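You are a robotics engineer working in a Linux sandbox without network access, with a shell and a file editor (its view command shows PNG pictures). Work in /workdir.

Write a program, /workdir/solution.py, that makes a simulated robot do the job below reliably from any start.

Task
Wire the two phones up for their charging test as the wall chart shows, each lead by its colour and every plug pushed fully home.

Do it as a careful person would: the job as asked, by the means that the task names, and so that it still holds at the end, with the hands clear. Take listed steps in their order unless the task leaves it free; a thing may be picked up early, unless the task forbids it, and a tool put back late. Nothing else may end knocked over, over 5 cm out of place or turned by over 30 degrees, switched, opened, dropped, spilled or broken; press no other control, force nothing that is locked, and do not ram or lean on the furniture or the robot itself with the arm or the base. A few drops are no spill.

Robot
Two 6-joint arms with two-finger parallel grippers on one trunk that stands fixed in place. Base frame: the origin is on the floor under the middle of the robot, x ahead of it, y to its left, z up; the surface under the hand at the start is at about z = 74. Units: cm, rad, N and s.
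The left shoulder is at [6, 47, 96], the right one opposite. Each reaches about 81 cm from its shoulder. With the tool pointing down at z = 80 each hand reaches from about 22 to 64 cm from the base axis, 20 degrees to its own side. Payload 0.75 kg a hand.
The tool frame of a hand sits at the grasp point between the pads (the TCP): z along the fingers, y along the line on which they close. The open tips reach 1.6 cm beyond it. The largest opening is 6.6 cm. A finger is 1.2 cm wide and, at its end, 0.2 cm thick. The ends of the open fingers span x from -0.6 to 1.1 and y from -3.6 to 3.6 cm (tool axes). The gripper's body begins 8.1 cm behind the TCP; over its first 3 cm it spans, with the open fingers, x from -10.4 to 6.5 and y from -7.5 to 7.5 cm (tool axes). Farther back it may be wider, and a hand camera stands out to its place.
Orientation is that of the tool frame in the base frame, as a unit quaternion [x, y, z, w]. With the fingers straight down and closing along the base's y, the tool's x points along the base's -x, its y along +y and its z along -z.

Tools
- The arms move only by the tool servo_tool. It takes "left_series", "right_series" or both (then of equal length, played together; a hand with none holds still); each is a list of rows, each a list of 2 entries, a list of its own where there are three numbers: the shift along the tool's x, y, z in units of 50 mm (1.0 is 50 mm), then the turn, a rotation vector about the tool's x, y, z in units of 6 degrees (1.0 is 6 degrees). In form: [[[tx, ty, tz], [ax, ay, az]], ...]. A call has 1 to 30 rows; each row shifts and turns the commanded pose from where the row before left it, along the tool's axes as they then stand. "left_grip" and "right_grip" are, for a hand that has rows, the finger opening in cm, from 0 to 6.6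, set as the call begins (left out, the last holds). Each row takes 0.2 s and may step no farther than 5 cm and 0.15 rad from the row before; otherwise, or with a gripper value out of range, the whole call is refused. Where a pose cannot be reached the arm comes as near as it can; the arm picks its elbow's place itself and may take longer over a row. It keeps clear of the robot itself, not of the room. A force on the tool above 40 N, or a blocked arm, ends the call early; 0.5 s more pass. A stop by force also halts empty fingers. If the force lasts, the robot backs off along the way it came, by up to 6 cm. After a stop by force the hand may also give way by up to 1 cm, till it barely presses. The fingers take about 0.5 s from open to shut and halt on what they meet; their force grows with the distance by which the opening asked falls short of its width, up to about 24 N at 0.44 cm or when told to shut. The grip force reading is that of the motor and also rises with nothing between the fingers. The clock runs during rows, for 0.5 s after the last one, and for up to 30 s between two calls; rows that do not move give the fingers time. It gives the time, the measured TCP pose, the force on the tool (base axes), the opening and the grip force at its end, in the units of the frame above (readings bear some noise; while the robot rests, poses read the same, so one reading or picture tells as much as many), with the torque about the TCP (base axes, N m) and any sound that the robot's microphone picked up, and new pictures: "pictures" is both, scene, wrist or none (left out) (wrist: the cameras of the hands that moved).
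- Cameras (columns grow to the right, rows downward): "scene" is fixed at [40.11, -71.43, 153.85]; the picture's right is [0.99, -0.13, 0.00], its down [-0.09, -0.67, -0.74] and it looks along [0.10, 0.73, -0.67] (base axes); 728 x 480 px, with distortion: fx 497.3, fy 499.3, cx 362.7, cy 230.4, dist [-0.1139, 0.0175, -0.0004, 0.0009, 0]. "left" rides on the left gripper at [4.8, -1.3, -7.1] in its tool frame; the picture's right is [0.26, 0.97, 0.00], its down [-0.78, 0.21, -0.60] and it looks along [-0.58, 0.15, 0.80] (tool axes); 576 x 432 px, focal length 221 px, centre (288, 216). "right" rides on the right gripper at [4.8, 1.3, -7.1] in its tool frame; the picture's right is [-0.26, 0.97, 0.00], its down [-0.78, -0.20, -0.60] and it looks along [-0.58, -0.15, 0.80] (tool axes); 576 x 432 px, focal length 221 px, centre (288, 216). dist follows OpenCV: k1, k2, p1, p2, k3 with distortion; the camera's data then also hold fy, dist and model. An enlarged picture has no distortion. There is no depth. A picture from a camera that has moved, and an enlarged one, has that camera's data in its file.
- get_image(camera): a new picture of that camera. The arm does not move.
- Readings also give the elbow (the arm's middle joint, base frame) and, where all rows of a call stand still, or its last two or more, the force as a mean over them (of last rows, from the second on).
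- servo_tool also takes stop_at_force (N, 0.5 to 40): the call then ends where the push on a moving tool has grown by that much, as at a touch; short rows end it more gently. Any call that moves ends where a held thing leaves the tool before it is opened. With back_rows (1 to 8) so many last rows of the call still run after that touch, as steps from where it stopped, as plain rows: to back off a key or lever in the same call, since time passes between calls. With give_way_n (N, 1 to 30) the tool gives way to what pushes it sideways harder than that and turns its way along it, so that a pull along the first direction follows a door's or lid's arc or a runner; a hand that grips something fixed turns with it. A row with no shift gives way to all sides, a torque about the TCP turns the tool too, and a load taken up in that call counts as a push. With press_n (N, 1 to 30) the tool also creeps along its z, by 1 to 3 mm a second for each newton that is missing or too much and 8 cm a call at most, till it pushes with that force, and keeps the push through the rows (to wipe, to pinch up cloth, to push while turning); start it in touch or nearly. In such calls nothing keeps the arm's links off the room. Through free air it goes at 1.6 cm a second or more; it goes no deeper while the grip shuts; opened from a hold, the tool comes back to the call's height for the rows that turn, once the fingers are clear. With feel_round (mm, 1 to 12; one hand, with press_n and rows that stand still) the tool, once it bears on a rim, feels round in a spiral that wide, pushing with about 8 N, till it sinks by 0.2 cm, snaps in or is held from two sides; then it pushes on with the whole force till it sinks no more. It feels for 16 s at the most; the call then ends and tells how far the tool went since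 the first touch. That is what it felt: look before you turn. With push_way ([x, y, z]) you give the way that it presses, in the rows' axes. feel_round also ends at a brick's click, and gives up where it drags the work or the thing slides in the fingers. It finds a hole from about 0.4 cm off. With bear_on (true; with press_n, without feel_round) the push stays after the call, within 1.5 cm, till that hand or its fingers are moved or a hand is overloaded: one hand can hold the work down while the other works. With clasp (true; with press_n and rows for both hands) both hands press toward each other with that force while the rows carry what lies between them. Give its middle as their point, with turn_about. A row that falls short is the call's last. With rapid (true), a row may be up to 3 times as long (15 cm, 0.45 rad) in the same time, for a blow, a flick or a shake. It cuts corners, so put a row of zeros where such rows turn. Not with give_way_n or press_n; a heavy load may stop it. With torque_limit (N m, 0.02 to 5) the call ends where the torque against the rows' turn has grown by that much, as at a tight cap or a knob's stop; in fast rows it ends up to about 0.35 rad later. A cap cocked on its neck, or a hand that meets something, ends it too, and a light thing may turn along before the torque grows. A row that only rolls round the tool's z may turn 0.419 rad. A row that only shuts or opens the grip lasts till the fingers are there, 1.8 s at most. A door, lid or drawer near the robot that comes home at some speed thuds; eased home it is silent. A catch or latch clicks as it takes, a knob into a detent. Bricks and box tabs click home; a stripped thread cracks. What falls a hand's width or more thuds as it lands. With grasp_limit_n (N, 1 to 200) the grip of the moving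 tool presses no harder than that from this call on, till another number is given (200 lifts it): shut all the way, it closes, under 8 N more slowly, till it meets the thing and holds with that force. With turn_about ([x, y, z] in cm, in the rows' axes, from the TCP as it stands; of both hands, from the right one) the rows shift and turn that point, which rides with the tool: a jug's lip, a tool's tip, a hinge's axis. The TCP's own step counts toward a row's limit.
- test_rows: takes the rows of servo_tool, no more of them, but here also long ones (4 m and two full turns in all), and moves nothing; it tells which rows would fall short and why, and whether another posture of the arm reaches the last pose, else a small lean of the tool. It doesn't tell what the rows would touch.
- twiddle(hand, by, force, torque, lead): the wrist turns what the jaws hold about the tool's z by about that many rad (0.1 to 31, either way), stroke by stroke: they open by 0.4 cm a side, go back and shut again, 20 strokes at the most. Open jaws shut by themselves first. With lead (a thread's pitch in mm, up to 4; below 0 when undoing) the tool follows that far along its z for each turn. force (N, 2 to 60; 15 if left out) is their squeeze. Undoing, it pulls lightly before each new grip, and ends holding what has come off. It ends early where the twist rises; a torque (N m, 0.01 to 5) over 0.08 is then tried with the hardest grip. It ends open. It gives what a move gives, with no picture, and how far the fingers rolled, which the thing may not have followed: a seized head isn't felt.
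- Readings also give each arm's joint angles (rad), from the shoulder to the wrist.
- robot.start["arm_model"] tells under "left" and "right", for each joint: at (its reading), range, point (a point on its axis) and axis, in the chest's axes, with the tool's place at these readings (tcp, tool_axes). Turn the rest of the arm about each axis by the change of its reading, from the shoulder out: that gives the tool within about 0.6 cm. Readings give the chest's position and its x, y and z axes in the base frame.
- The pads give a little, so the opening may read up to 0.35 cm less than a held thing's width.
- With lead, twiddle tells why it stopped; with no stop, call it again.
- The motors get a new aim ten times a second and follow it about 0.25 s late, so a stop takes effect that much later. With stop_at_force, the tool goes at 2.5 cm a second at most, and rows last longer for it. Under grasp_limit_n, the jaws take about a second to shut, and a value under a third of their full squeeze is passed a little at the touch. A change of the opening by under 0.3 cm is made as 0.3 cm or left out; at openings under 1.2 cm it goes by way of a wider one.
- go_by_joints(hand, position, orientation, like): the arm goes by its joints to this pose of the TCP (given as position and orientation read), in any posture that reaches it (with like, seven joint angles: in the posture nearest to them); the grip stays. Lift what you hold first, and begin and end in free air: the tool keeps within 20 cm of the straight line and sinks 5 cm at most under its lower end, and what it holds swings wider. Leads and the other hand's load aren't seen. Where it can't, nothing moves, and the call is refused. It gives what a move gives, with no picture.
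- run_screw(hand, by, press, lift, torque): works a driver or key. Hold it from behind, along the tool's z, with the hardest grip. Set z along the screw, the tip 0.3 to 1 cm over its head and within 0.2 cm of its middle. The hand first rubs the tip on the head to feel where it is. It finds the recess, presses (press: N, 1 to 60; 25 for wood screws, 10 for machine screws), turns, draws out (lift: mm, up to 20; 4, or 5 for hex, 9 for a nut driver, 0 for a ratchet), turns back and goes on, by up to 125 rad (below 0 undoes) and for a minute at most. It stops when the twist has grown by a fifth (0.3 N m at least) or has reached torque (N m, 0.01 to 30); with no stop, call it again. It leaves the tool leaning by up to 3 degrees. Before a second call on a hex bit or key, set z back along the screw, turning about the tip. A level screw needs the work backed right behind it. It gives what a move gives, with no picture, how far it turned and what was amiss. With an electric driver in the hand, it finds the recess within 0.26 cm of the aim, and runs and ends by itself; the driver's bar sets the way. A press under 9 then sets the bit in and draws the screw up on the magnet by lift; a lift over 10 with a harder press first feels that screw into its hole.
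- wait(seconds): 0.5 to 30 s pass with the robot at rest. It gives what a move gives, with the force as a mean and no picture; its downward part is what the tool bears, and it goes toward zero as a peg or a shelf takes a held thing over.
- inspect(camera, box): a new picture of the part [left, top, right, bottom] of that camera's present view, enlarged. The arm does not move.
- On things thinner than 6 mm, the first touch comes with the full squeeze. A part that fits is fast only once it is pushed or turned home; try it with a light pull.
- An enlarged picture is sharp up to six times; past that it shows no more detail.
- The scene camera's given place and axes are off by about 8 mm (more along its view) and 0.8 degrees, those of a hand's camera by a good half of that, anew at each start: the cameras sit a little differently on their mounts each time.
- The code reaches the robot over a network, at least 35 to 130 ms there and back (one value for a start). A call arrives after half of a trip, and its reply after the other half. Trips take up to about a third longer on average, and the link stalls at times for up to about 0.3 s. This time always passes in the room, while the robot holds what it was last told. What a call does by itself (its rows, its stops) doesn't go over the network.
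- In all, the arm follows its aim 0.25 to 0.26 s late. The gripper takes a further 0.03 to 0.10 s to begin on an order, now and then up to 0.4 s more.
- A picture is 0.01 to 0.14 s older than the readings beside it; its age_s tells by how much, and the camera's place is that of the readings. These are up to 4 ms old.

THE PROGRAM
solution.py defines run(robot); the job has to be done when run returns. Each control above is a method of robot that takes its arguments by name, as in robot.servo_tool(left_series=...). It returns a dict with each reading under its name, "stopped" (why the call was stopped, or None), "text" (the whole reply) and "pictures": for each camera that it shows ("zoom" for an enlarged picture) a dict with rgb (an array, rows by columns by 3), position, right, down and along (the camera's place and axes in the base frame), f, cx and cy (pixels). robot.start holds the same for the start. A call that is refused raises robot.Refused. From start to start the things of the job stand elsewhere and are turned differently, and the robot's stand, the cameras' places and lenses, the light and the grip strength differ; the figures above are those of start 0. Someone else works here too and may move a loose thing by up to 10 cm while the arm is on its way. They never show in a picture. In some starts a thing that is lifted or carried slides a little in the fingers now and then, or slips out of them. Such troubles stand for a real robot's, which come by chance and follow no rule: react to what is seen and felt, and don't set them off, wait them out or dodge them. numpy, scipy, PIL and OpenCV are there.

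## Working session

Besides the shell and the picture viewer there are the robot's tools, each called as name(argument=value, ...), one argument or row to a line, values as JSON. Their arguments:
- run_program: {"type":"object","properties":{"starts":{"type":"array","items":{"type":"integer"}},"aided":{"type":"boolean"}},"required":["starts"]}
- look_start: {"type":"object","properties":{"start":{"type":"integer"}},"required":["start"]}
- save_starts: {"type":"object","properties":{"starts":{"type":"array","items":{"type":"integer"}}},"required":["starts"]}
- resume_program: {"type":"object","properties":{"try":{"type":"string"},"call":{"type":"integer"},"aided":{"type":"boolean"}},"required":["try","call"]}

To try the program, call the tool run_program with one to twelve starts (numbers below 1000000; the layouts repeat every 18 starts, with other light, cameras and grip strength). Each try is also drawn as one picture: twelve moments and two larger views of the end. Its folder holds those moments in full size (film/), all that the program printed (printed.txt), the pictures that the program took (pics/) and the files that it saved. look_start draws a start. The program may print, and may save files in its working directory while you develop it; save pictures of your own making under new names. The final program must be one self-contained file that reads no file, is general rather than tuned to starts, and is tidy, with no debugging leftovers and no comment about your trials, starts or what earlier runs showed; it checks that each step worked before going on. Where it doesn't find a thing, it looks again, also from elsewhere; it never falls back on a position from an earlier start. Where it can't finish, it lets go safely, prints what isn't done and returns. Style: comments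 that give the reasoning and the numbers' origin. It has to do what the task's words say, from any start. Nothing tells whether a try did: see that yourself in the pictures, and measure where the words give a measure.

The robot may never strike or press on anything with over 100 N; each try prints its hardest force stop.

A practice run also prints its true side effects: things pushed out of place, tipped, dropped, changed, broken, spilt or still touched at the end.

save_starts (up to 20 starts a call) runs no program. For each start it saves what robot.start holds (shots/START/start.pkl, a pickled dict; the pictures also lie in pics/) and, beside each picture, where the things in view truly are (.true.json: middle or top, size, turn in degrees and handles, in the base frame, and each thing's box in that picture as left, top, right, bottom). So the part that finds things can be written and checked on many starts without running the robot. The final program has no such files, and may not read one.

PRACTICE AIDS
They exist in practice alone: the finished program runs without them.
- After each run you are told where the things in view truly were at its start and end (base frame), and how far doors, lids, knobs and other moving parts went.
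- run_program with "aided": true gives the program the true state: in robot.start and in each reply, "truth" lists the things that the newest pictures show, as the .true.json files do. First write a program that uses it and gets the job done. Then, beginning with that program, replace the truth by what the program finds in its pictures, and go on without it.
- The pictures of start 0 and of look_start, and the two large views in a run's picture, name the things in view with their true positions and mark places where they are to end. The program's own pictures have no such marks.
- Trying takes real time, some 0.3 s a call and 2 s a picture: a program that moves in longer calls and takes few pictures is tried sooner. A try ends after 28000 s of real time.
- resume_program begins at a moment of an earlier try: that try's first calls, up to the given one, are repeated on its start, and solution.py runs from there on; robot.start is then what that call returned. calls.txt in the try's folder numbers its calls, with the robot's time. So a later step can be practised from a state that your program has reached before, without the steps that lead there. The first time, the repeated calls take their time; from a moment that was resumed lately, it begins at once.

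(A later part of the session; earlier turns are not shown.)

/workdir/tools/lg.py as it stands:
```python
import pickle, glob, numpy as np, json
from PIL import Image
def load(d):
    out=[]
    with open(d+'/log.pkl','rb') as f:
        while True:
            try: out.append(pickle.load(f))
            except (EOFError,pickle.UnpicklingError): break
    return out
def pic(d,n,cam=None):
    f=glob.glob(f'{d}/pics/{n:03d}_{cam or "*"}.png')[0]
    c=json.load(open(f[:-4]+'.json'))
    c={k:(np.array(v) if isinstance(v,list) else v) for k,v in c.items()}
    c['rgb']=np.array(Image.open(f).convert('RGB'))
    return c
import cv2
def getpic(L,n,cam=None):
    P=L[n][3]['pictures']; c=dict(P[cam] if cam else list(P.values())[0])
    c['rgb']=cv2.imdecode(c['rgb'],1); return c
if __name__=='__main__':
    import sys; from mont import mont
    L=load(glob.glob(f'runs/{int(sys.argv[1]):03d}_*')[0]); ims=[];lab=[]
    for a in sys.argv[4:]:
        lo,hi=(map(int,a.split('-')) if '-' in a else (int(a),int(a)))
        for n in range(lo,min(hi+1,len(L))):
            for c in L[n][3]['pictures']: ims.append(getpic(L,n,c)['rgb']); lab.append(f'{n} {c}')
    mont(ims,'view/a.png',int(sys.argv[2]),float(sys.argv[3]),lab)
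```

```bash
cd /workdir && ls && cat exp1.py && cat tools/dev.py && cat tools/build.sh
```

```text
exp1.py
pics
runs
shots
solution.py
src
start0
tools
view
def true_thing(robot,name,near=None):
    c=[t for t in robot.truth if t['name']==name]
    return c[0] if near is None else min(c,key=lambda t:np.linalg.norm(np.subtract(t['centre'][:2],near[:2])))
def plug_fn(shape,colour):
    def f(view,where):
        o=shape.outline(view,where,PLUG_WEIGHTS[colour]); P=carry(where,o.points)
        return o[~(view.over_fingers(P) if colour=='black' else view.behind_fingers(P,.03))]
    return f
def dev_fn(name,shape=None,held=None):
    def f(view,where):
        o=DEVICE_OUTLINES[name]; P=carry(where,o.points); hid=view.behind_fingers(P,.12)
        if shape:
            for s in list(shape.solids.values())+[shape.cord()]: hid|=view.behind(P,s,view.tool@held,.08)
        return o[~hid]
    return f
def grasp_pose(shape,pitch):
    """tool in plug frame"""
    A=hand_axes(pitch); return pose(np.array([-shape.length*.55-.25,0,-shape.height/2+.03])-carry(A,FINGER_NEAR),A[:3,:3])
def search_shift(view,fn,guess,r,step):
    o=fn(view,guess); P=carry(guess,o.points); px,nr=normals_in(view,P,o.tangents@guess[:3,:3].T); ok=view.inside(px,-100); o=o[ok];P=P[ok];nr=nr[ok]
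    g=np.arange(-r,r+1e-6,step); ray=unit(P.mean(0)-view.eye); a=unit(np.cross(ray,[0,0,1])); b=np.cross(ray,a)
    S=np.stack(np.meshgrid(g,g),-1).reshape(-1,2)@np.array([a,b]); d=max(2,step*view.f/np.linalg.norm(P.mean(0)-view.eye))
    im=cv2.GaussianBlur(view.rgb,(0,0),d/2); px=view.pixels(P+S[:,None])
    i,oo=sample(im,px-d*nr),sample(im,px+d*nr); sc=(np.clip(((i-oo)*o.weights).sum(2)/(np.maximum(i,oo).max(2)+15),-.3,.3)*view.inside(px)).sum(1)
    return pose(S[sc.argmax()])@guess
def pick(robot,arm,name,shape,colour,pitch,near=None):
    t=true_thing(robot,name,near); tot=shape.length+.9+shape.tip
    plug=upright(*t['centre'],t['yaw']+90)@shift(tot/2-shape.tip); G=grasp_pose(shape,pitch); fn=plug_fn(shape,colour)
    arm.move(shift(z=8)@plug@G,shift(z=3)@plug@G,grip=shape.width+2)
    box=np.vstack(list(shape.corners.values()))
    for k,z in enumerate((1.2,-.5,None)):
        v=arm.look_at(carry(plug,box),2 if k==0 else .7); g=search_shift(v,fn,plug,2 if k==0 else .6,.1)
        f=fit_outline([v],fn,g,spread(1,5),.3); keep(f); plug=f.pose
        print(robot.n,'plug',six(plug),'share',round(f.share(),2),'tool vs grasp',six(inverse(plug)@v.tool@inverse(G)),'F',arm.force)
        if z is not None: arm.move(shift(z=z)@plug@G@inverse(v.tool)@arm.aim,step=1)
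    arm.play([],grip=0,rest=5); print('width',arm.opening,arm.reply[arm.side+'_grip_force'])
    held=inverse(G)
    for z in (0,3.5):
        if z: arm.move(shift(z=z)@arm.aim,step=1)
        v=arm.look_at(carry(arm.tool@held,box),.5); f=fit_outline([v],fn,search_shift(v,fn,v.tool@held,.5,.05),spread((.4,.1,.4),(2,6,2)),.2); keep(f); held=inverse(v.tool)@f.pose
        print(robot.n,'held',six(G@held),round(f.share(),2),f.deviation*[1,1,1,57,57,57])
    return held
def insert(robot,arm,shape,colour,held,dname,sname):
    t=true_thing(robot,{'meter':'charge meter','supply':'bench supply'}[dname],None) if 0 else TR[{'meter':'charge meter','supply':'bench supply'}[dname]]
    dev=upright(*t['centre'][:2],74,t['yaw']+90)@shift(-{'meter':7,'supply':9.55}[dname]); S=shift(0,*SOCKETS[dname][sname]); fn=plug_fn(shape,colour)
    box=np.vstack(list(shape.corners.values()))
    arm.move(shift(z=2)@dev@S@shift(-shape.tip-6)@inverse(held),dev@S@shift(-shape.tip-4)@inverse(held),step=1.5,rest=2)
    def see(first=False):
        nonlocal dev,held
        d=dev_fn(dname,shape,held)
        v=arm.look_at(carry(dev@S,[(0,-9,-3),(0,9,-3),(0,0,3)]))
        f=fit_outline([v],d,search_shift(v,d,dev,3 if first else .5,.15),spread(1,5 if first else 2),.6 if first else .3); keep(f); dev=f.pose; s1=f.share()
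        v=arm.look_at(np.vstack([carry(arm.tool@held,box),carry(dev@S,[(0,0,0)])]),.6)
        f=fit_outline([v],fn,v.tool@held,spread((.4,.1,.4),(2,6,2)),.2); keep(f); held=inverse(v.tool)@f.pose
        rel=inverse(dev@S)@f.pose@shift(shape.tip)
        print(robot.n,'tip',six(rel),'sh',round(s1,2),round(f.share(),2),'held',six(held@grasp_pose(shape,60)) ,'dev',six(dev),'F',arm.force)
        return v,rel
    v,rel=see(True)
    for gap in (2.2,1.1,.35):
        arm.move(dev@S@shift(-shape.tip-gap)@inverse(held)@inverse(v.tool)@arm.aim,step=.5,rest=2); v,rel=see()
    for k in range(4):
        if np.hypot(rel[1,3],rel[2,3])<.08: break
        tgt=dev@S@shift(-shape.tip-.35)@inverse(held)@inverse(v.tool)@arm.aim
        arm.move(pose(-2*dev[:3,0])@tgt,tgt,step=.5,rest=2); v,rel=see()
    for k in range(7):
        arm.move(pose(.5*dev[:3,0])@arm.aim,step=.25,rest=2); v,rel=see()
        print('     ',[ (t['name'],t['centre'],t['yaw'],t['tilt']) for t in robot.truth if 'lead' not in t['name'] and np.linalg.norm(t['centre']-(dev@S)[:3,3])<(4 if 'plug' in t['name'] else 14)])
        if -arm.force@dev[:3,0]>24: break
    arm.play([],grip=shape.width+1.2,rest=3,pictures='scene'); arm.move(shift(z=3)@pose(-2*dev[:3,0])@arm.tool,pictures='wrist')
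    arm.move(shift(z=8)@pose(-6*dev[:3,0])@arm.tool,pictures='both')
def run(robot):
    global TR
    robot=Log(robot); TR={t['name']:t for t in robot.truth}; T0=robot.truth
    arms={h:Arm(robot,h) for h in('left','right')}
    for h,a in arms.items(): print(h,a.calibrate(robot.start['pictures'][h]),six(inverse(a.told_mount)@a.mount))
    arms['left'].move(shift(30,35,104)@hand_axes(90))
    held=pick(robot,arms['right'],'blue wide usb plug',WIDE,'blue',60)
    insert(robot,arms['right'],WIDE,'blue',held,'meter','OUT B')
    arms['right'].move(shift(30,-35,104)@hand_axes(90)); robot.truth=T0
    held=pick(robot,arms['left'],'black banana plug',BANANA,'black',60,near=[46,12])
    insert(robot,arms['left'],BANANA,'black',held,'supply','MINUS')

# ---- dev only ----
import pickle, sys
np.set_printoptions(precision=2, suppress=True, linewidth=170)
class Log:
    def __init__(self,robot):
        self.r=robot; self.start=robot.start; self.Refused=robot.Refused
        self.f=open('log.pkl','wb'); self.n=0; self.truth={}
        self._put('start',{},robot.start)
    def _put(self,name,kw,rep):
        d={k:v for k,v in rep.items() if k!='pictures'}
        if rep.get('truth'): self.truth=rep['truth']
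        d['pictures']={c:{a:(b if a!='rgb' else cv2.imencode('.png',b)[1]) for a,b in p.items()} for c,p in (rep.get('pictures') or {}).items()}
        for p in (rep.get('pictures') or {}).values(): p['call']=self.n
        pickle.dump((self.n,name,kw,d),self.f); self.f.flush()
    def __getattr__(self,name):
        def call(**kw):
            rep=getattr(self.r,name)(**kw); self.n+=1; self._put(name,kw,rep)
            odd=[l for l in rep.get('text','').split('\n') if l and not l.startswith(('left_','right_','chest','clock','left joints','right joints')) and 'times; it has' not in l and name=='servo_tool']
            if odd or rep.get('stopped'): print(f'   [{self.n}]',odd)
            return rep
        return call
_vinit=View.__init__
def _vi(self,picture,*a):
    _vinit(self,picture,*a); self.call=picture.get('call',-1)
View.__init__=_vi
def draw(view,outline,where,im=None):
    im=view.rgb.astype('u1').copy() if im is None else im
    if not len(outline.points): return im
    px,nr=normals_in(view,carry(where,outline.points),outline.tangents@where[:3,:3].T)
    ok=view.inside(px)
    if not ok.any(): return im
    off,found=find_edges(view,px[ok],nr[ok],outline.weights[ok],2.5)
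    for u,o,f in zip(px[ok],off,found):
        cv2.circle(im,(int(u[0]*16),int(u[1]*16)),18,(0,255,255) if f and abs(o)<1.2 else (255,0,255),-1,cv2.LINE_AA,4)
    return im
_fit=fit_outline
DRAWN={}
def fit_outline(views,outline_of,*a,**k):
    f=_fit(views,outline_of,*a,**k); f.dbg=(views,outline_of); return f
def keep(f,tag=''):
    views,outline_of=f.dbg
    for v in views:
        im=DRAWN[v.call]=draw(v,outline_of(v,f.pose),f.pose,DRAWN.get(v.call)); 
        import os; os.makedirs('dbg',exist_ok=True); cv2.imwrite(f'dbg/{v.call:04d}.jpg',im[...,::-1],[1,92])
def six(T):
    t=twist(T); return f'{t[:3]} {np.degrees(t[3:]).round(1)}'
#!/bin/bash
cd /workdir; cat src/[0-9]*.py tools/dev.py "$@" > solution.py
```

```bash
cd /workdir && cat src/10_geom.py src/20_view.py
```

```text
import cv2
import numpy as np
from scipy.ndimage import gaussian_filter1d
from scipy.spatial import ConvexHull
from scipy.spatial.transform import Rotation

# ---------------------------------------------------------------------------
# Poses: 4 x 4 matrices, lengths in cm.
# ---------------------------------------------------------------------------


def pose(position=(0, 0, 0), axes=None):
    matrix = np.eye(4)
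    matrix[:3, 3] = position
    if axes is not None:
        matrix[:3, :3] = axes
    return matrix


def shift(x=0.0, y=0.0, z=0.0):
    return pose((x, y, z))


def turn(axis, degrees):
    return pose(axes=Rotation.from_euler(axis, degrees, degrees=True).as_matrix())


def inverse(matrix):
    axes = matrix[:3, :3].T
    return pose(-axes @ matrix[:3, 3], axes)


def carry(matrix, points):
    return np.asarray(points, float) @ matrix[:3, :3].T + matrix[:3, 3]


def twist(matrix):
    """A small pose as six numbers: its shift and its rotation vector."""
    return np.r_[matrix[:3, 3], Rotation.from_matrix(matrix[:3, :3]).as_rotvec()]


def untwist(six):
    return pose(six[:3], Rotation.from_rotvec(six[3:]).as_matrix())


def heading(matrix):
    """Direction of a frame's x axis seen from above, in degrees."""
    return float(np.degrees(np.arctan2(matrix[1, 0], matrix[0, 0])))


def upright(x, y, z, degrees):
    return shift(x, y, z) @ turn("z", degrees)


def hand_axes(pitch):
    """Tool axes with the fingers pointing along +x, `pitch` degrees downward."""
    return turn("y", 90.0 + pitch)


def unit(vectors):
    return vectors / (np.linalg.norm(vectors, axis=-1, keepdims=True) + 1e-12)


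def spread(cm, degrees):
    """Standard deviations of a pose along and about its own axes."""
    return np.r_[np.broadcast_to(cm, 3), np.radians(np.broadcast_to(degrees, 3))]


# ---------------------------------------------------------------------------
# Pictures, and fitting a known shape to their edges.
# ---------------------------------------------------------------------------

# Weights on (r, g, b) whose sum is higher inside an outline than outside it.
DARKER = (-0.33, -0.34, -0.33)
BRIGHTER = (0.33, 0.34, 0.33)
LESS_GREEN = (0.0, -1.0, 0.0)
MORE_RED = (1.0, 0.0, 0.0)
REDDER = (0.8, -0.8, 0.0)
BLUER = (-0.7, -0.2, 0.9)
MORE_BLUE = (0.0, 0.0, 1.0)


class View:
    """A picture from a hand camera, with the poses of camera and tool."""

    def __init__(self, picture, tool, mount, opening):
        self.rgb = np.asarray(picture["rgb"], np.float32)
        self.f = picture["f"]
        # The given centre counts from the picture's corner, arrays from a pixel's middle.
        self.centre = np.array([picture["cx"], picture["cy"]]) - 0.5
        self.size = np.array(self.rgb.shape[1::-1])
        self.tool = tool
        self.camera = tool @ mount
        self.eye = self.camera[:3, 3]
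        self.opening = opening

    def pixels(self, points):
        local = (np.asarray(points, float) - self.eye) @ self.camera[:3, :3]
        return self.centre + self.f * local[..., :2] / np.maximum(local[..., 2:], 0.1)

    def rays(self, pixels):
        flat = (np.asarray(pixels, float) - self.centre) / self.f
        return np.concatenate([flat, np.ones_like(flat[..., :1])], -1) @ self.camera[:3, :3].T

    def inside(self, pixels, margin=3):
        return np.all((pixels > margin) & (pixels < self.size - 1 - margin), axis=-1)

    def behind(self, points, solid, where, margin=0.0):
        """Which points does a convex solid (its face planes, posed at `where`) hide?"""
        back = inverse(where)
        start = solid[:, :3] @ carry(back, self.eye) + solid[:, 3] - margin
        slope = carry(back, points) @ solid[:, :3].T + solid[:, 3] - margin - start
        with np.errstate(divide="ignore", invalid="ignore"):
            crossing = -start / slope
        enter = np.where(slope < 0, crossing, 0.0).max(-1)
        leave = np.where(slope > 0, crossing, 1.0).min(-1)
        return enter < np.minimum(leave, 1.0)

    def behind_fingers(self, points, margin=0.08):
        hidden = np.zeros(len(points), bool)
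        for side in (-1, 1):
            where = self.tool @ shift(y=side * self.opening / 2)
            for solid in FINGER_SOLIDS[side]:
                hidden |= self.behind(points, solid, where, margin)
        return hidden

    def over_fingers(self, points, margin=0.08):
        """Which points show in the picture where a finger is, before it or behind it?"""
        return self.behind_fingers(self.eye + 40.0 * unit(points - self.eye), margin)


class Outline:
    """Points on a thing's edges, in its own frame.

    Each has the edge's direction (the inside lies to its left, as the camera
    sees it), colour weights that tell inside from outside, and a part name.
    """

    def __init__(self, points, tangents, weights, part):
        self.points = np.asarray(points, float).reshape(-1, 3)
        self.tangents = np.broadcast_to(tangents, self.points.shape)
        self.weights = np.broadcast_to(weights, self.points.shape)
        self.parts = np.broadcast_to(part, len(self.points))

    def __add__(self, other):
        return Outline(*(np.concatenate([a, b]) for a, b in zip(self.columns(), other.columns())))

    def __getitem__(self, chosen):
        return Outline(*(column[chosen] for column in self.columns()))

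    def columns(self):
        return self.points, self.tangents, self.weights, self.parts


def line(start, end, count, weights, part, span=(0.06, 0.94)):
    start, end = np.array(start, float), np.array(end, float)
    along = np.linspace(*span, count)[:, None]
    return Outline(start + along * (end - start), unit(end - start), weights, part)


def rectangle(y, z, width, height, counts, weights, part):
    """A rectangle about (y, z) on a front, which is the plane x = 0 seen from -x."""
    corners = [(0, y + a * width / 2, z + b * height / 2) for a, b in ((1, -1), (-1, -1), (-1, 1), (1, 1))]
    sides = [line(corners[k], corners[(k + 1) % 4], counts[k % 2], weights, part, (0.12, 0.88))
             for k in range(4)]
    return sum(sides[1:], sides[0])


def circle(y, z, radius, count, weights, part):
    angle = np.arange(count) * 2 * np.pi / count
    zero = np.zeros(count)
    return Outline(np.c_[zero, y - radius * np.cos(angle), z + radius * np.sin(angle)],
                   np.c_[zero, np.sin(angle), np.cos(angle)], weights, part)


def normals_in(view, points, tangents):
    """Pixels of edge points, and the direction in the picture that leads outside."""
    pixels = view.pixels(points)
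    along = unit(view.pixels(points + 0.01 * tangents) - pixels)
    return pixels, np.stack([-along[..., 1], along[..., 0]], -1)


def sample(image, pixels):
    """Values of an image at a 2-D array of pixel places."""
    return cv2.remap(image, np.asarray(pixels, np.float32), None, cv2.INTER_LINEAR,
                     borderMode=cv2.BORDER_REPLICATE)


def find_edges(view, pixels, normals, weights, reach):
    """Along each normal, the offset of the likeliest edge, and whether there is one."""
    offsets = np.arange(-reach - 3, reach + 3.01, 0.5)
    across = pixels[:, None] + offsets[None, :, None] * normals[:, None]
    sideways = normals[:, None, ::-1] * (1, -1)
    profile = sum(sample(view.rgb, across + k * sideways) for k in (-1.5, -0.5, 0.5, 1.5)) / 4
    slope = gaussian_filter1d(np.einsum("nsk,nk->ns", profile, weights), 2.2, axis=1, order=1, mode="nearest")
    # Scaled so that a sharp step gives its height as a share of the local brightness.
    level = gaussian_filter1d(profile.max(2), 5, axis=1, mode="nearest").mean(1, keepdims=True)
    step = -6.5 * slope / (level + 15)
    peak = np.zeros(step.shape, bool)
    peak[:, 4:-4] = (step[:, 4:-4] >= step[:, 3:-5]) & (step[:, 4:-4] > step[:, 5:-3])
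    peak &= step > 0.09
    merit = np.where(peak, np.sqrt(np.abs(step)) * np.exp(-0.5 * (offsets / reach) ** 2), 0)
    best = np.clip(merit.argmax(1), 1, len(offsets) - 2)
    before, top, after = (step[np.arange(len(best)), best + k] for k in (-1, 0, 1))
    fraction = np.clip(0.5 * (before - after) / (before - 2 * top + after - 1e-9), -1, 1)
    return offsets[best] + 0.5 * fraction, merit.max(1) > 0


class Fit:
    """A fitted pose, its standard deviations, and which edge points agree with it."""

    def __init__(self, where, deviation, parts, agree):
        self.pose, self.deviation, self.parts, self.agree = where, deviation, parts, agree

    def chosen(self, parts):
        return np.isin(self.parts, parts) if parts else np.ones(len(self.parts), bool)

    def count(self, *parts):
        return int(self.agree[self.chosen(parts)].sum())

    def share(self, *parts):
        return self.count(*parts) / max(1, self.chosen(parts).sum())


def fit_outline(views, outline_of, guess, deviation, reach, start=None):
    """Move a thing from `guess` till its outline lies on the pictures' edges.

    outline_of(view, pose) gives the edge points that can be seen. `deviation`
    says how well the guess is trusted; `reach` (cm) is how far from the
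    outline edges are sought at first. It then shrinks to about two pixels.
    """
    where = guess if start is None else start
    for stage in (1.0, 0.6, 0.35, 0.2, 0.1, 0.0):
        matches, parts = [], []
        for view in views:
            outline = outline_of(view, where)
            points = carry(where, outline.points)
            pixels, normals = normals_in(view, points, outline.tangents @ where[:3, :3].T)
            shown = view.inside(pixels)
            if not shown.any():
                continue
            outline, pixels, normals = outline[shown], pixels[shown], normals[shown]
            distance = np.median(np.linalg.norm(points[shown] - view.eye, axis=1))
            span = max(2.5, stage * reach * view.f / distance)
            offsets, found = find_edges(view, pixels, normals, outline.weights, span)
            matches.append((view, outline.points, pixels + offsets[:, None] * normals, normals, found, span))
            parts.append(outline.parts)
        if not matches:
            return Fit(guess, deviation, np.array([], str), np.array([], bool))
        for _ in range(4):
            information = np.diag(deviation ** -2.0)
            pull = -information @ twist(inverse(guess) @ where)
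            agree = []
            for view, points, targets, normals, found, span in matches:
                misses = np.sum((targets - view.pixels(carry(where, points))) * normals, 1)
                rates = miss_rates(view, where, points, normals)
                # Cauchy weights drop stray edges. Neighbouring points err alike,
                # so each counts as if it were good to a pixel or so only.
                scale = max(0.6, span / 4)
                trust = found / (1 + (misses / scale) ** 2) / (2 * scale) ** 2
                information = information + (rates.T * trust) @ rates
                pull = pull + rates.T @ (trust * misses)
                agree.append(found & (np.abs(misses) < 1.2))
            where = where @ untwist(np.linalg.solve(information, pull))
    return Fit(where, np.sqrt(np.diag(np.linalg.inv(information))), np.concatenate(parts), np.concatenate(agree))


def miss_rates(view, where, points, normals):
    """How fast each point moves along its normal (px) as the thing shifts and turns."""
    local = inverse(view.camera) @ where
    seen = carry(local, points)
    depth = np.maximum(seen[:, 2:], 0.1)
    gradient = np.c_[normals, -np.sum(normals * seen[:, :2], 1, keepdims=True) / depth] * view.f / depth
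    gradient = gradient @ local[:3, :3]
    return np.c_[gradient, np.cross(points, gradient)]
```

```bash
cd /workdir && cat src/30_shapes.py src/40_arm.py
```

```text
# ---------------------------------------------------------------------------
# The shapes of the fingers, plugs and devices. The sizes were measured by
# fitting these same shapes to enlarged pictures from several sides.
# ---------------------------------------------------------------------------

TABLE = 74.0

# A finger in tool axes, y counted outward from the pad. Its end is an edge
# along x; from there it widens and leans outward up to a round knuckle.
FINGER_NEAR, FINGER_FAR = (0.78, 0.0, 1.6), (-0.19, -0.01, 1.59)
FINGER_OUTER, FINGER_BACK, FINGER_SIDE = (0.78, 0.23, 1.6), (-2.66, 0.69, -5.21), (1.82, 2.43, -3.51)
FINGER_BLADE = [FINGER_NEAR, FINGER_FAR, FINGER_OUTER, (-0.19, 0.23, 1.59), FINGER_BACK, FINGER_SIDE,
                (1.9, 0.52, -3.7), (-2.66, 2.6, -5.21)]
FINGER_KNUCKLE = [(x, y, z) for y in (0.62, 2.6) for x, z in
                  ((1.9, -3.7), (2.75, -4.3), (3.0, -5.2), (2.4, -6.2), (2.4, -8.0), (-2.7, -8.0), (-2.7, -5.3))]
FINGER_SOLIDS = {side: [ConvexHull(np.multiply(corners, (1, side, 1))).equations
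                        for corners in (FINGER_BLADE, FINGER_KNUCKLE)] for side in (-1, 1)}


def finger_outline(opening):
    """The straight edges of both fingers near their ends, in tool axes."""
    pieces = []
    for side in (-1, 1):
        for start, end, count, span in ((FINGER_OUTER, FINGER_SIDE, 14, (0.04, 0.6)),
                                        (FINGER_FAR, FINGER_NEAR, 6, (0.2, 0.8)),
                                        (FINGER_BACK, FINGER_FAR, 18, (0.35, 0.96))):
            start, end = (np.multiply(np.add(p, (0, opening / 2, 0)), (1, side, 1)) for p in (start, end))
            piece = line(start, end, count, DARKER, "finger", span)
            piece.tangents = piece.tangents * -side
            pieces.append(piece)
    return sum(pieces[1:], pieces[0])


def rounded_section(x, width, height, radius):
    angles = (np.repeat(np.arange(4), 4) + np.tile(np.linspace(0, 1, 4), 4)) * np.pi / 2
    corners = np.repeat([(1, 1), (-1, 1), (-1, -1), (1, -1)], 4, axis=0)
    middle = corners * (width / 2 - radius, height / 2 - radius)
    return np.c_[np.full(16, x), middle + radius * np.c_[np.cos(angles), np.sin(angles)]]


class PlugShape:
    """A plug: a rounded body, a metal tip before it and a sleeve on the cord behind.

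    Its frame lies in the middle of the shoulder, which meets the device when
    the plug is home; x points to the tip and y along the body's width.
    """

    SLEEVE = 0.9
    BEVEL = 0.04

    def __init__(self, name, length, width, height, radius, tip, tip_width, tip_height):
        self.name, self.length, self.width, self.height, self.tip = name, length, width, height, tip
        self.round = tip_width == tip_height
        edge = self.BEVEL
        body = [rounded_section(x, width - 2 * less, height - 2 * less, radius - less)
                for x, less in ((0, edge), (-edge, 0), (edge - length, 0), (-length, edge))]
        metal = [rounded_section(x, tip_width - less, tip_height - less,
                                 0.499 * (tip_width - less) if self.round else 0.01)
                 for x, less in ((0, 0), (tip - 0.2, 0), (tip, 0.45 * tip_height))]
        sleeve = [rounded_section(x, size, size, 0.499 * size)
                  for x, size in ((-length, 0.73), (-length - self.SLEEVE, 0.53))]
        self.corners = {"body": np.vstack(body), "tip": np.vstack(metal), "sleeve": np.vstack(sleeve)}
        self.solids = {part: ConvexHull(corners).equations for part, corners in self.corners.items()}

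    def outline(self, view, where, weights):
        """The silhouette of body and sleeve. The metal mirrors its surroundings and is left out."""
        pieces = []
        for part in ("body", "sleeve"):
            corners = self.corners[part]
            pixels = view.pixels(carry(where, corners))
            ring = cv2.convexHull(pixels.astype(np.float32), returnPoints=False)[::-1, 0]
            if len(ring) < 3:
                continue
            # Points evenly spaced round the silhouette, as the picture shows it.
            ring = np.r_[ring, ring[0]]
            run = np.r_[0, np.cumsum(np.linalg.norm(np.diff(pixels[ring], axis=0), axis=1) + 1e-6)]
            places = np.linspace(0, run[-1], 90 if part == "body" else 36, endpoint=False)
            index = np.searchsorted(run, places, side="right") - 1
            start, end = corners[ring[index]], corners[ring[index + 1]]
            points = start + ((places - run[index]) / np.diff(run)[index])[:, None] * (end - start)
            far = view.eye + 200.0 * unit(carry(where, points) - view.eye)
            other = self.solids["sleeve" if part == "body" else "body"]
            keep = ~view.behind(far, other, where, 0.03) & ~view.behind(far, self.cord(), where)
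            keep &= ~view.behind(carry(where, points), self.solids["tip"], where, -0.02)
            names = np.where(points[:, 0] > -0.1, "shoulder", part)
            pieces.append(Outline(points, unit(end - start), weights, names)[keep])
        return sum(pieces, Outline([], (1, 0, 0), weights, "body"))

    def cord(self):
        """Face planes of the first centimetre of cord, 0.4 cm thick, behind the sleeve."""
        back = self.length + self.SLEEVE
        return np.array([(1, 0, 0, back), (-1, 0, 0, -back - 1.0), (0, 1, 0, -0.21), (0, -1, 0, -0.21),
                         (0, 0, 1, -0.21), (0, 0, -1, -0.21)], float)


BANANA = PlugShape("banana", 2.8, 1.1, 1.1, 0.23, 1.6, 0.4, 0.4)
WIDE = PlugShape("wide USB", 2.7, 1.7, 0.96, 0.21, 0.9, 1.2, 0.45)
SMALL = PlugShape("small USB", 2.4, 1.3, 0.81, 0.18, 0.65, 0.84, 0.27)

PLUG_WEIGHTS = {"black": LESS_GREEN, "red": REDDER, "blue": BLUER, "white": MORE_BLUE}

# A device's frame lies on the table under the middle of its front, with x
# pointing into the device and z up. Sockets are given as (y, z) on the front.
SOCKETS = {
    "supply": {"MINUS": (3.0, 4.0), "PLUS": (-3.0, 4.0)},
    "meter": {"MINUS": (7.6, 4.0), "PLUS": (3.04, 4.0), "OUT A": (-2.85, 4.0), "OUT B": (-7.6, 4.0)},
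    "holder": {"white phone": (5.5, 4.0), "blue phone": (-5.5, 4.0)},
}


def banana_socket(y, z, name):
    return circle(y, z, 0.75, 24, LESS_GREEN, name) + circle(y, z, 0.24, 8, DARKER, name)


def meter_outline():
    outline = line((0.1, 10, 0.55), (0.1, -10, 0.55), 30, MORE_RED, "case")
    for name, (y, z) in SOCKETS["meter"].items():
        outline += (rectangle(y, z, 1.33, 0.57, (8, 4), DARKER, name) if name.startswith("OUT")
                    else banana_socket(y, z, name))
    for y in (4.3, -4.3):
        outline += rectangle(y, 7.34, 7.6, 1.82, (12, 4), DARKER, "display")
    return outline


def supply_outline():
    corners = [(0, 6.1, 14.8), (0, 6.1, 0.6), (0, -6.1, 0.6), (0, -6.1, 14.8)]
    outline = rectangle(0, 9.8, 10.0, 2.0, (12, 4), DARKER, "display")
    outline += rectangle(0, 12.32, 10.0, 2.2, (12, 4), DARKER, "display")
    for start, end in zip(corners, corners[1:]):
        outline += line(start, end, 20, BRIGHTER, "case")
    for name, (y, z) in SOCKETS["supply"].items():
        outline += banana_socket(y, z, name)
    return outline


DEVICE_OUTLINES = {"meter": meter_outline(), "supply": supply_outline()}


# ---------------------------------------------------------------------------
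# The arms.
# ---------------------------------------------------------------------------

JOINTS = [0, 1, 3, 4, 5, 6]  # the third of the seven readings belongs to no joint
FULL_OPEN = 6.6
STILL = [[0.0, 0.0, 0.0], [0.0, 0.0, 0.0]]


def camera_pose(picture):
    axes = np.column_stack([picture["right"], picture["down"], picture["along"]])
    return pose(picture["position"], Rotation.from_matrix(axes).as_matrix())


class Chain:
    """An arm's kinematics, from robot.start["arm_model"]."""

    def __init__(self, start, side):
        model = start["arm_model"][side]
        chest = pose(start["chest position"], np.transpose(start["chest axes"]))
        self.at = np.array(model["at"])[JOINTS]
        self.limits = np.array(model["range"])[JOINTS]
        self.points = carry(chest, model["point"])[JOINTS]
        self.axes = unit(np.array(model["axis"])[JOINTS] @ chest[:3, :3].T)
        self.tool = chest @ pose(model["tcp"], Rotation.from_matrix(np.transpose(model["tool_axes"])).as_matrix())

    def forward(self, angles):
        """The tool's pose, and how it shifts and turns (base axes) with each joint."""
        turns = Rotation.from_rotvec(self.axes * (angles - self.at)[:, None]).as_matrix()
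        moved, points, axes = np.eye(4), [], []
        for point, axis, matrix in zip(self.points, self.axes, turns):
            points.append(carry(moved, point))
            axes.append(moved[:3, :3] @ axis)
            moved = moved @ pose(point - matrix @ point, matrix)
        tool = moved @ self.tool
        return tool, np.vstack([np.cross(axes, tool[:3, 3] - np.array(points)).T, np.transpose(axes)])

    def solve(self, target, angles):
        """Joint angles near `angles` that give the target, or None."""
        scale = np.array([1, 1, 1, 20, 20, 20.0])  # a radian counts like the hand's length
        for _ in range(40):
            tool, rates = self.forward(angles)
            miss = difference(tool, target) * scale
            if np.abs(miss).max() < 0.005:
                return angles
            rates = rates * scale[:, None]
            step = np.linalg.solve(rates.T @ rates + 0.02 * np.eye(6), rates.T @ miss)
            angles = angles + step * min(1.0, 0.3 / np.abs(step).max())
        return None


def difference(start, end):
    """Shift and turn from one pose to another, in base axes."""
    return np.r_[end[:3, 3] - start[:3, 3], Rotation.from_matrix(end[:3, :3] @ start[:3, :3].T).as_rotvec()]


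def displaced(start, six):
    return pose(start[:3, 3] + six[:3], Rotation.from_rotvec(six[3:]).as_matrix() @ start[:3, :3])


def waypoints(start, end, step, count=None):
    """Poses on the straight way to `end`, at most `step` cm and 0.12 rad apart."""
    way = difference(start, end)
    count = count or int(np.ceil(max(np.linalg.norm(way[:3]) / step, np.linalg.norm(way[3:]) / 0.12, 1)))
    return [displaced(start, way * (k + 1) / count) for k in range(count)]


class Arm:
    """One arm with its camera. `aim` is the commanded pose, `tool` the measured one."""

    def __init__(self, robot, side):
        self.robot, self.side = robot, side
        self.chain = Chain(robot.start, side)
        self.read(robot.start)
        self.aim = self.tool
        self.told_mount = inverse(self.tool) @ camera_pose(robot.start["pictures"][side])
        self.mount = self.told_mount

    def read(self, reply):
        side = self.side
        self.reply = reply
        self.tool = pose(reply[side + "_position"], Rotation.from_quat(reply[side + "_orientation"]).as_matrix())
        self.angles = np.array(reply[side + "_joint angles"])[JOINTS]
        self.force = np.array(reply[side + "_wrist_force"])
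        self.opening = reply[side + "_grip_width"]

    def play(self, poses, grip=None, rest=0, **options):
        """Command these poses, a row each. True if the call ran to its end."""
        rows, last = [], self.aim
        for target in poses:
            step = twist(inverse(last) @ target)
            rows.append([(step[:3] / 5.0).tolist(), (np.degrees(step[3:]) / 6.0).tolist()])
            last = target
        rows += [STILL] * rest
        if grip is not None:
            options[self.side + "_grip"] = float(grip)
        for first in range(0, len(rows), 30):
            self.read(self.robot.servo_tool(**{self.side + "_series": rows[first:first + 30]}, **options))
            if self.reply["stopped"] or "out of reach" in self.reply["text"]:
                self.aim = self.tool
                return False
        self.aim = last
        return True

    def move(self, *targets, step=2.5, **options):
        poses = [self.aim]
        for target in targets:
            poses += waypoints(poses[-1], target, step)
        return self.play(poses[1:], **options)

    def view_of(self, picture):
        return View(picture, camera_pose(picture) @ inverse(self.told_mount), self.mount, self.opening)

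    def look(self):
        return self.view_of(self.robot.get_image(camera=self.side)["pictures"][self.side])

    def look_at(self, points, margin=0.0):
        """An enlarged picture that holds these points, and `margin` cm round them."""
        whole = self.robot.start["pictures"][self.side]
        view = View(whole, self.tool, self.mount, self.opening)
        points = np.reshape(points, (-1, 3))
        pixels = view.pixels(points)
        border = margin * view.f / np.linalg.norm(points - view.eye, axis=1).min()
        zoom = np.clip(np.min(view.size / (np.ptp(pixels, axis=0) + 2 * border + 1)), 1.0, 6.0)
        if zoom < 1.1:
            return self.look()
        half = np.ceil(view.size[0] / zoom / 8) * np.array([4, 3])
        middle = np.round(np.clip((pixels.min(0) + pixels.max(0)) / 2, half, view.size - half))
        box = [int(value) for value in np.r_[middle - half, middle + half]]
        return self.view_of(self.robot.inspect(camera=self.side, box=box)["pictures"]["zoom"])

    def calibrate(self, picture):
        """Find where the camera truly sits, from the fingers in its picture."""
        view = View(picture, np.eye(4), self.told_mount, self.opening)
        outline = finger_outline(self.opening)
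        # The mount is off by some millimetres: try shifts of up to 1.3 cm, then fit.
        steps = np.arange(-1.3, 1.31, 0.1)
        shifts = np.stack(np.meshgrid(steps, steps, steps[::2]), -1).reshape(-1, 1, 3)
        pixels, normals = normals_in(view, outline.points + shifts, outline.tangents)
        level = np.log(cv2.GaussianBlur(view.rgb.mean(2), (0, 0), 1.5) + 10)
        contrast = sample(level, pixels + 2.5 * normals) - sample(level, pixels - 2.5 * normals)
        best = pose(shifts[np.clip(contrast, -0.5, 0.5).sum(1).argmax(), 0])
        fit = fit_outline([view], lambda *_: outline, best, spread(0.5, 0.35), 0.25)
        self.mount = inverse(fit.pose) @ self.told_mount
        return fit.share() > 0.6
```

run_program(
  starts=[2],
  aided=true,
)

```text
start 2: the program ran to its end; ended at 97 s after 109 calls; force stops 0; side effects: none; picture: runs/005_start2/film.png
truly, at the start (base frame, cm): red lead middle [29.6, 0.0, 74.3]; red banana plug middle [41.8, -2.6, 74.5], turned -121.0 degrees; red banana plug middle [37.7, -9.5, 74.5], turned -121.0 degrees; black lead middle [34.0, 10.6, 74.3]; black banana plug middle [46.4, 11.9, 74.5], turned -103.0 degrees; black banana plug middle [44.7, 4.1, 74.5], turned -103.0 degrees; blue lead middle [27.1, -17.4, 74.2]; blue wide usb plug middle [39.0, -15.1, 74.5], turned -99.0 degrees; blue small usb plug middle [37.8, -23.0, 74.4], turned -99.0 degrees; white lead middle [30.0, -33.2, 74.2]; white wide usb plug middle [41.6, -29.6, 74.5], turned -92.0 degrees; white small usb plug middle [41.3, -37.6, 74.4], turned -92.0 degrees; charge meter middle [58.0, -9.5, 78.8], turned -90.0 degrees; bench supply middle [63.8, 11.0, 81.5], turned -77.0 degrees; phone holder middle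 [61.3, -33.0, 76.3], turned -98.0 degrees
truly, at the end (base frame, cm): red lead middle [29.6, 0.0, 74.3]; red banana plug middle [41.8, -2.6, 74.5], turned -121.0 degrees; red banana plug middle [37.7, -9.5, 74.5], turned -121.0 degrees; black lead middle [36.1, 9.7, 74.3]; black banana plug middle [50.0, 10.5, 74.5], turned -100.0 degrees; black banana plug middle [44.8, 4.0, 74.5], turned -87.0 degrees; blue lead middle [34.9, -14.5, 74.3]; blue wide usb plug middle [48.5, -17.0, 74.6], turned -111.0 degrees; blue small usb plug middle [39.5, -25.2, 74.4], turned -126.0 degrees; white lead middle [30.0, -33.2, 74.2]; white wide usb plug middle [41.6, -29.6, 74.5], turned -92.0 degrees; white small usb plug middle [41.3, -37.6, 74.4], turned -92.0 degrees; bench supply middle [63.8, 11.0, 81.5], turned -77.0 degrees; charge meter middle [58.3, -9.5, 78.8], turned -89.0 degrees; phone holder middle [61.3, -33.0, 76.3], turned -98.0 degrees
6 -0.2  0.3] sh 1.0 0.85 held [ 0.29  0.05 -0.09] [ 0.7 -1.1  0.6] dev [54.99  9.89 73.78] [-0.4 -0.4 17.6] F [-3.   3.8 -0.3]
79 tip [-0.25 -0.12  0.28] [-0.6 -0.  -0.1] sh 1.0 0.85 held [ 0.3   0.04 -0.13] [ 1.1 -0.8  0.3] dev [55.    9.83 73.77] [-0.3 -0.4 17.6] F [-3.4  3.7  1. ]
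82 tip [-0.36 -0.15  0.22] [-0.  -0.1 -0.2] sh 1.0 0.8 held [ 0.3   0.04 -0.13] [ 1.  -0.8  0.3] dev [54.99  9.85 73.75] [-0.3 -0.3 17.6] F [-4.1  4.7  1.6]
85 tip [-0.43 -0.02 -0.1 ] [-0.1  0.3  0.2] sh 1.0 0.82 held [ 0.3   0.04 -0.14] [ 0.8 -0.6  0.2] dev [55.02  9.86 73.74] [-0.3 -0.4 17.6] F [-4.4  3.9  0.8]
88 tip [ 0.09  0.03 -0.1 ] [-0.2  0.1  0.1] sh 1.0 0.73 held [ 0.3   0.04 -0.12] [ 1.  -0.8  0.2] dev [54.99  9.84 73.76] [-0.3 -0.4 17.6] F [-4.5  5.1  1.1]
      [('black banana plug', [51.2, 11.1, 77.9], -76.0, 90), ('bench supply', [63.8, 11.0, 81.5], -77.0, 0)]
91 tip [ 0.23 -0.03 -0.14] [-0.1  0.3  0.2] sh 1.0 0.73 held [ 0.3   0.04 -0.12] [ 1.  -0.9  0.2] dev [55.01  9.82 73.76] [-0.3 -0.5 17.5] F [-7.3  6.8  4.3]
      [('black banana plug', [51.3, 11.1, 77.9], -76.0, 90), ('bench supply', [63.8, 11.0, 81.5], -77.0, 0)]
94 tip [ 0.22 -0.03 -0.14] [0.4 0.6 0.5] sh 1.0 0.72 held [ 0.3   0.04 -0.12] [ 0.8 -0.9 -0.1] dev [55.03  9.8  73.75] [-0.3 -0.5 17.5] F [-12.7   8.9   5.2]
      [('black banana plug', [51.3, 11.1, 77.9], -76.0, 90), ('bench supply', [63.8, 11.0, 81.5], -77.0, 0)]
97 tip [ 0.23 -0.04 -0.12] [ 0.6 -0.3  1.1] sh 1.0 0.67 held [ 0.32  0.03 -0.12] [ 0.5 -2.  -0.6] dev [55.03  9.78 73.74] [-0.4 -0.5 17.4] F [-17.2   9.5   8. ]
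      [('black banana plug', [51.4, 11.1, 77.9], -75.0, 90), ('bench supply', [63.8, 11.0, 81.5], -77.0, 0)]
100 tip [ 0.21 -0.01 -0.14] [ 1.2 -4.4  2.1] sh 0.98 0.86 held [ 0.46  0.02 -0.15] [-0.2 -6.4 -1.4] dev [55.01  9.77 73.73] [-0.4 -0.5 17.4] F [-20.9  12.1   8.3]
      [('black banana plug', [51.4, 11.0, 77.7], -74.0, 95), ('bench supply', [63.8, 11.0, 81.5], -77.0, 0)]
103 tip [ 0.21 -0.01 -0.13] [  1.2 -10.    2.1] sh 1.0 0.85 held [ 0.63  0.03 -0.14] [  0.1 -12.4  -1.8] dev [55.01  9.76 73.73] [-0.5 -0.5 17.3] F [-22.5  12.1   6.9]
      [('black banana plug', [51.4, 11.1, 77.5], -75.0, 100), ('bench supply', [63.8, 11.0, 81.5], -77.0, 0)]
106 tip [ 0.12 -0.06 -0.03] [  1.3 -19.4   2.3] sh 0.96 0.84 held [ 0.91  0.02 -0.12] [  0.7 -22.1  -2.2] dev [55.    9.71 73.75] [-0.9 -0.3 16.7] F [-24.   12.8   4.9]
      [('black banana plug', [51.5, 11.1, 77.1], -75.0, 108), ('bench supply', [63.8, 11.0, 81.5], -77.0, 0)]
```

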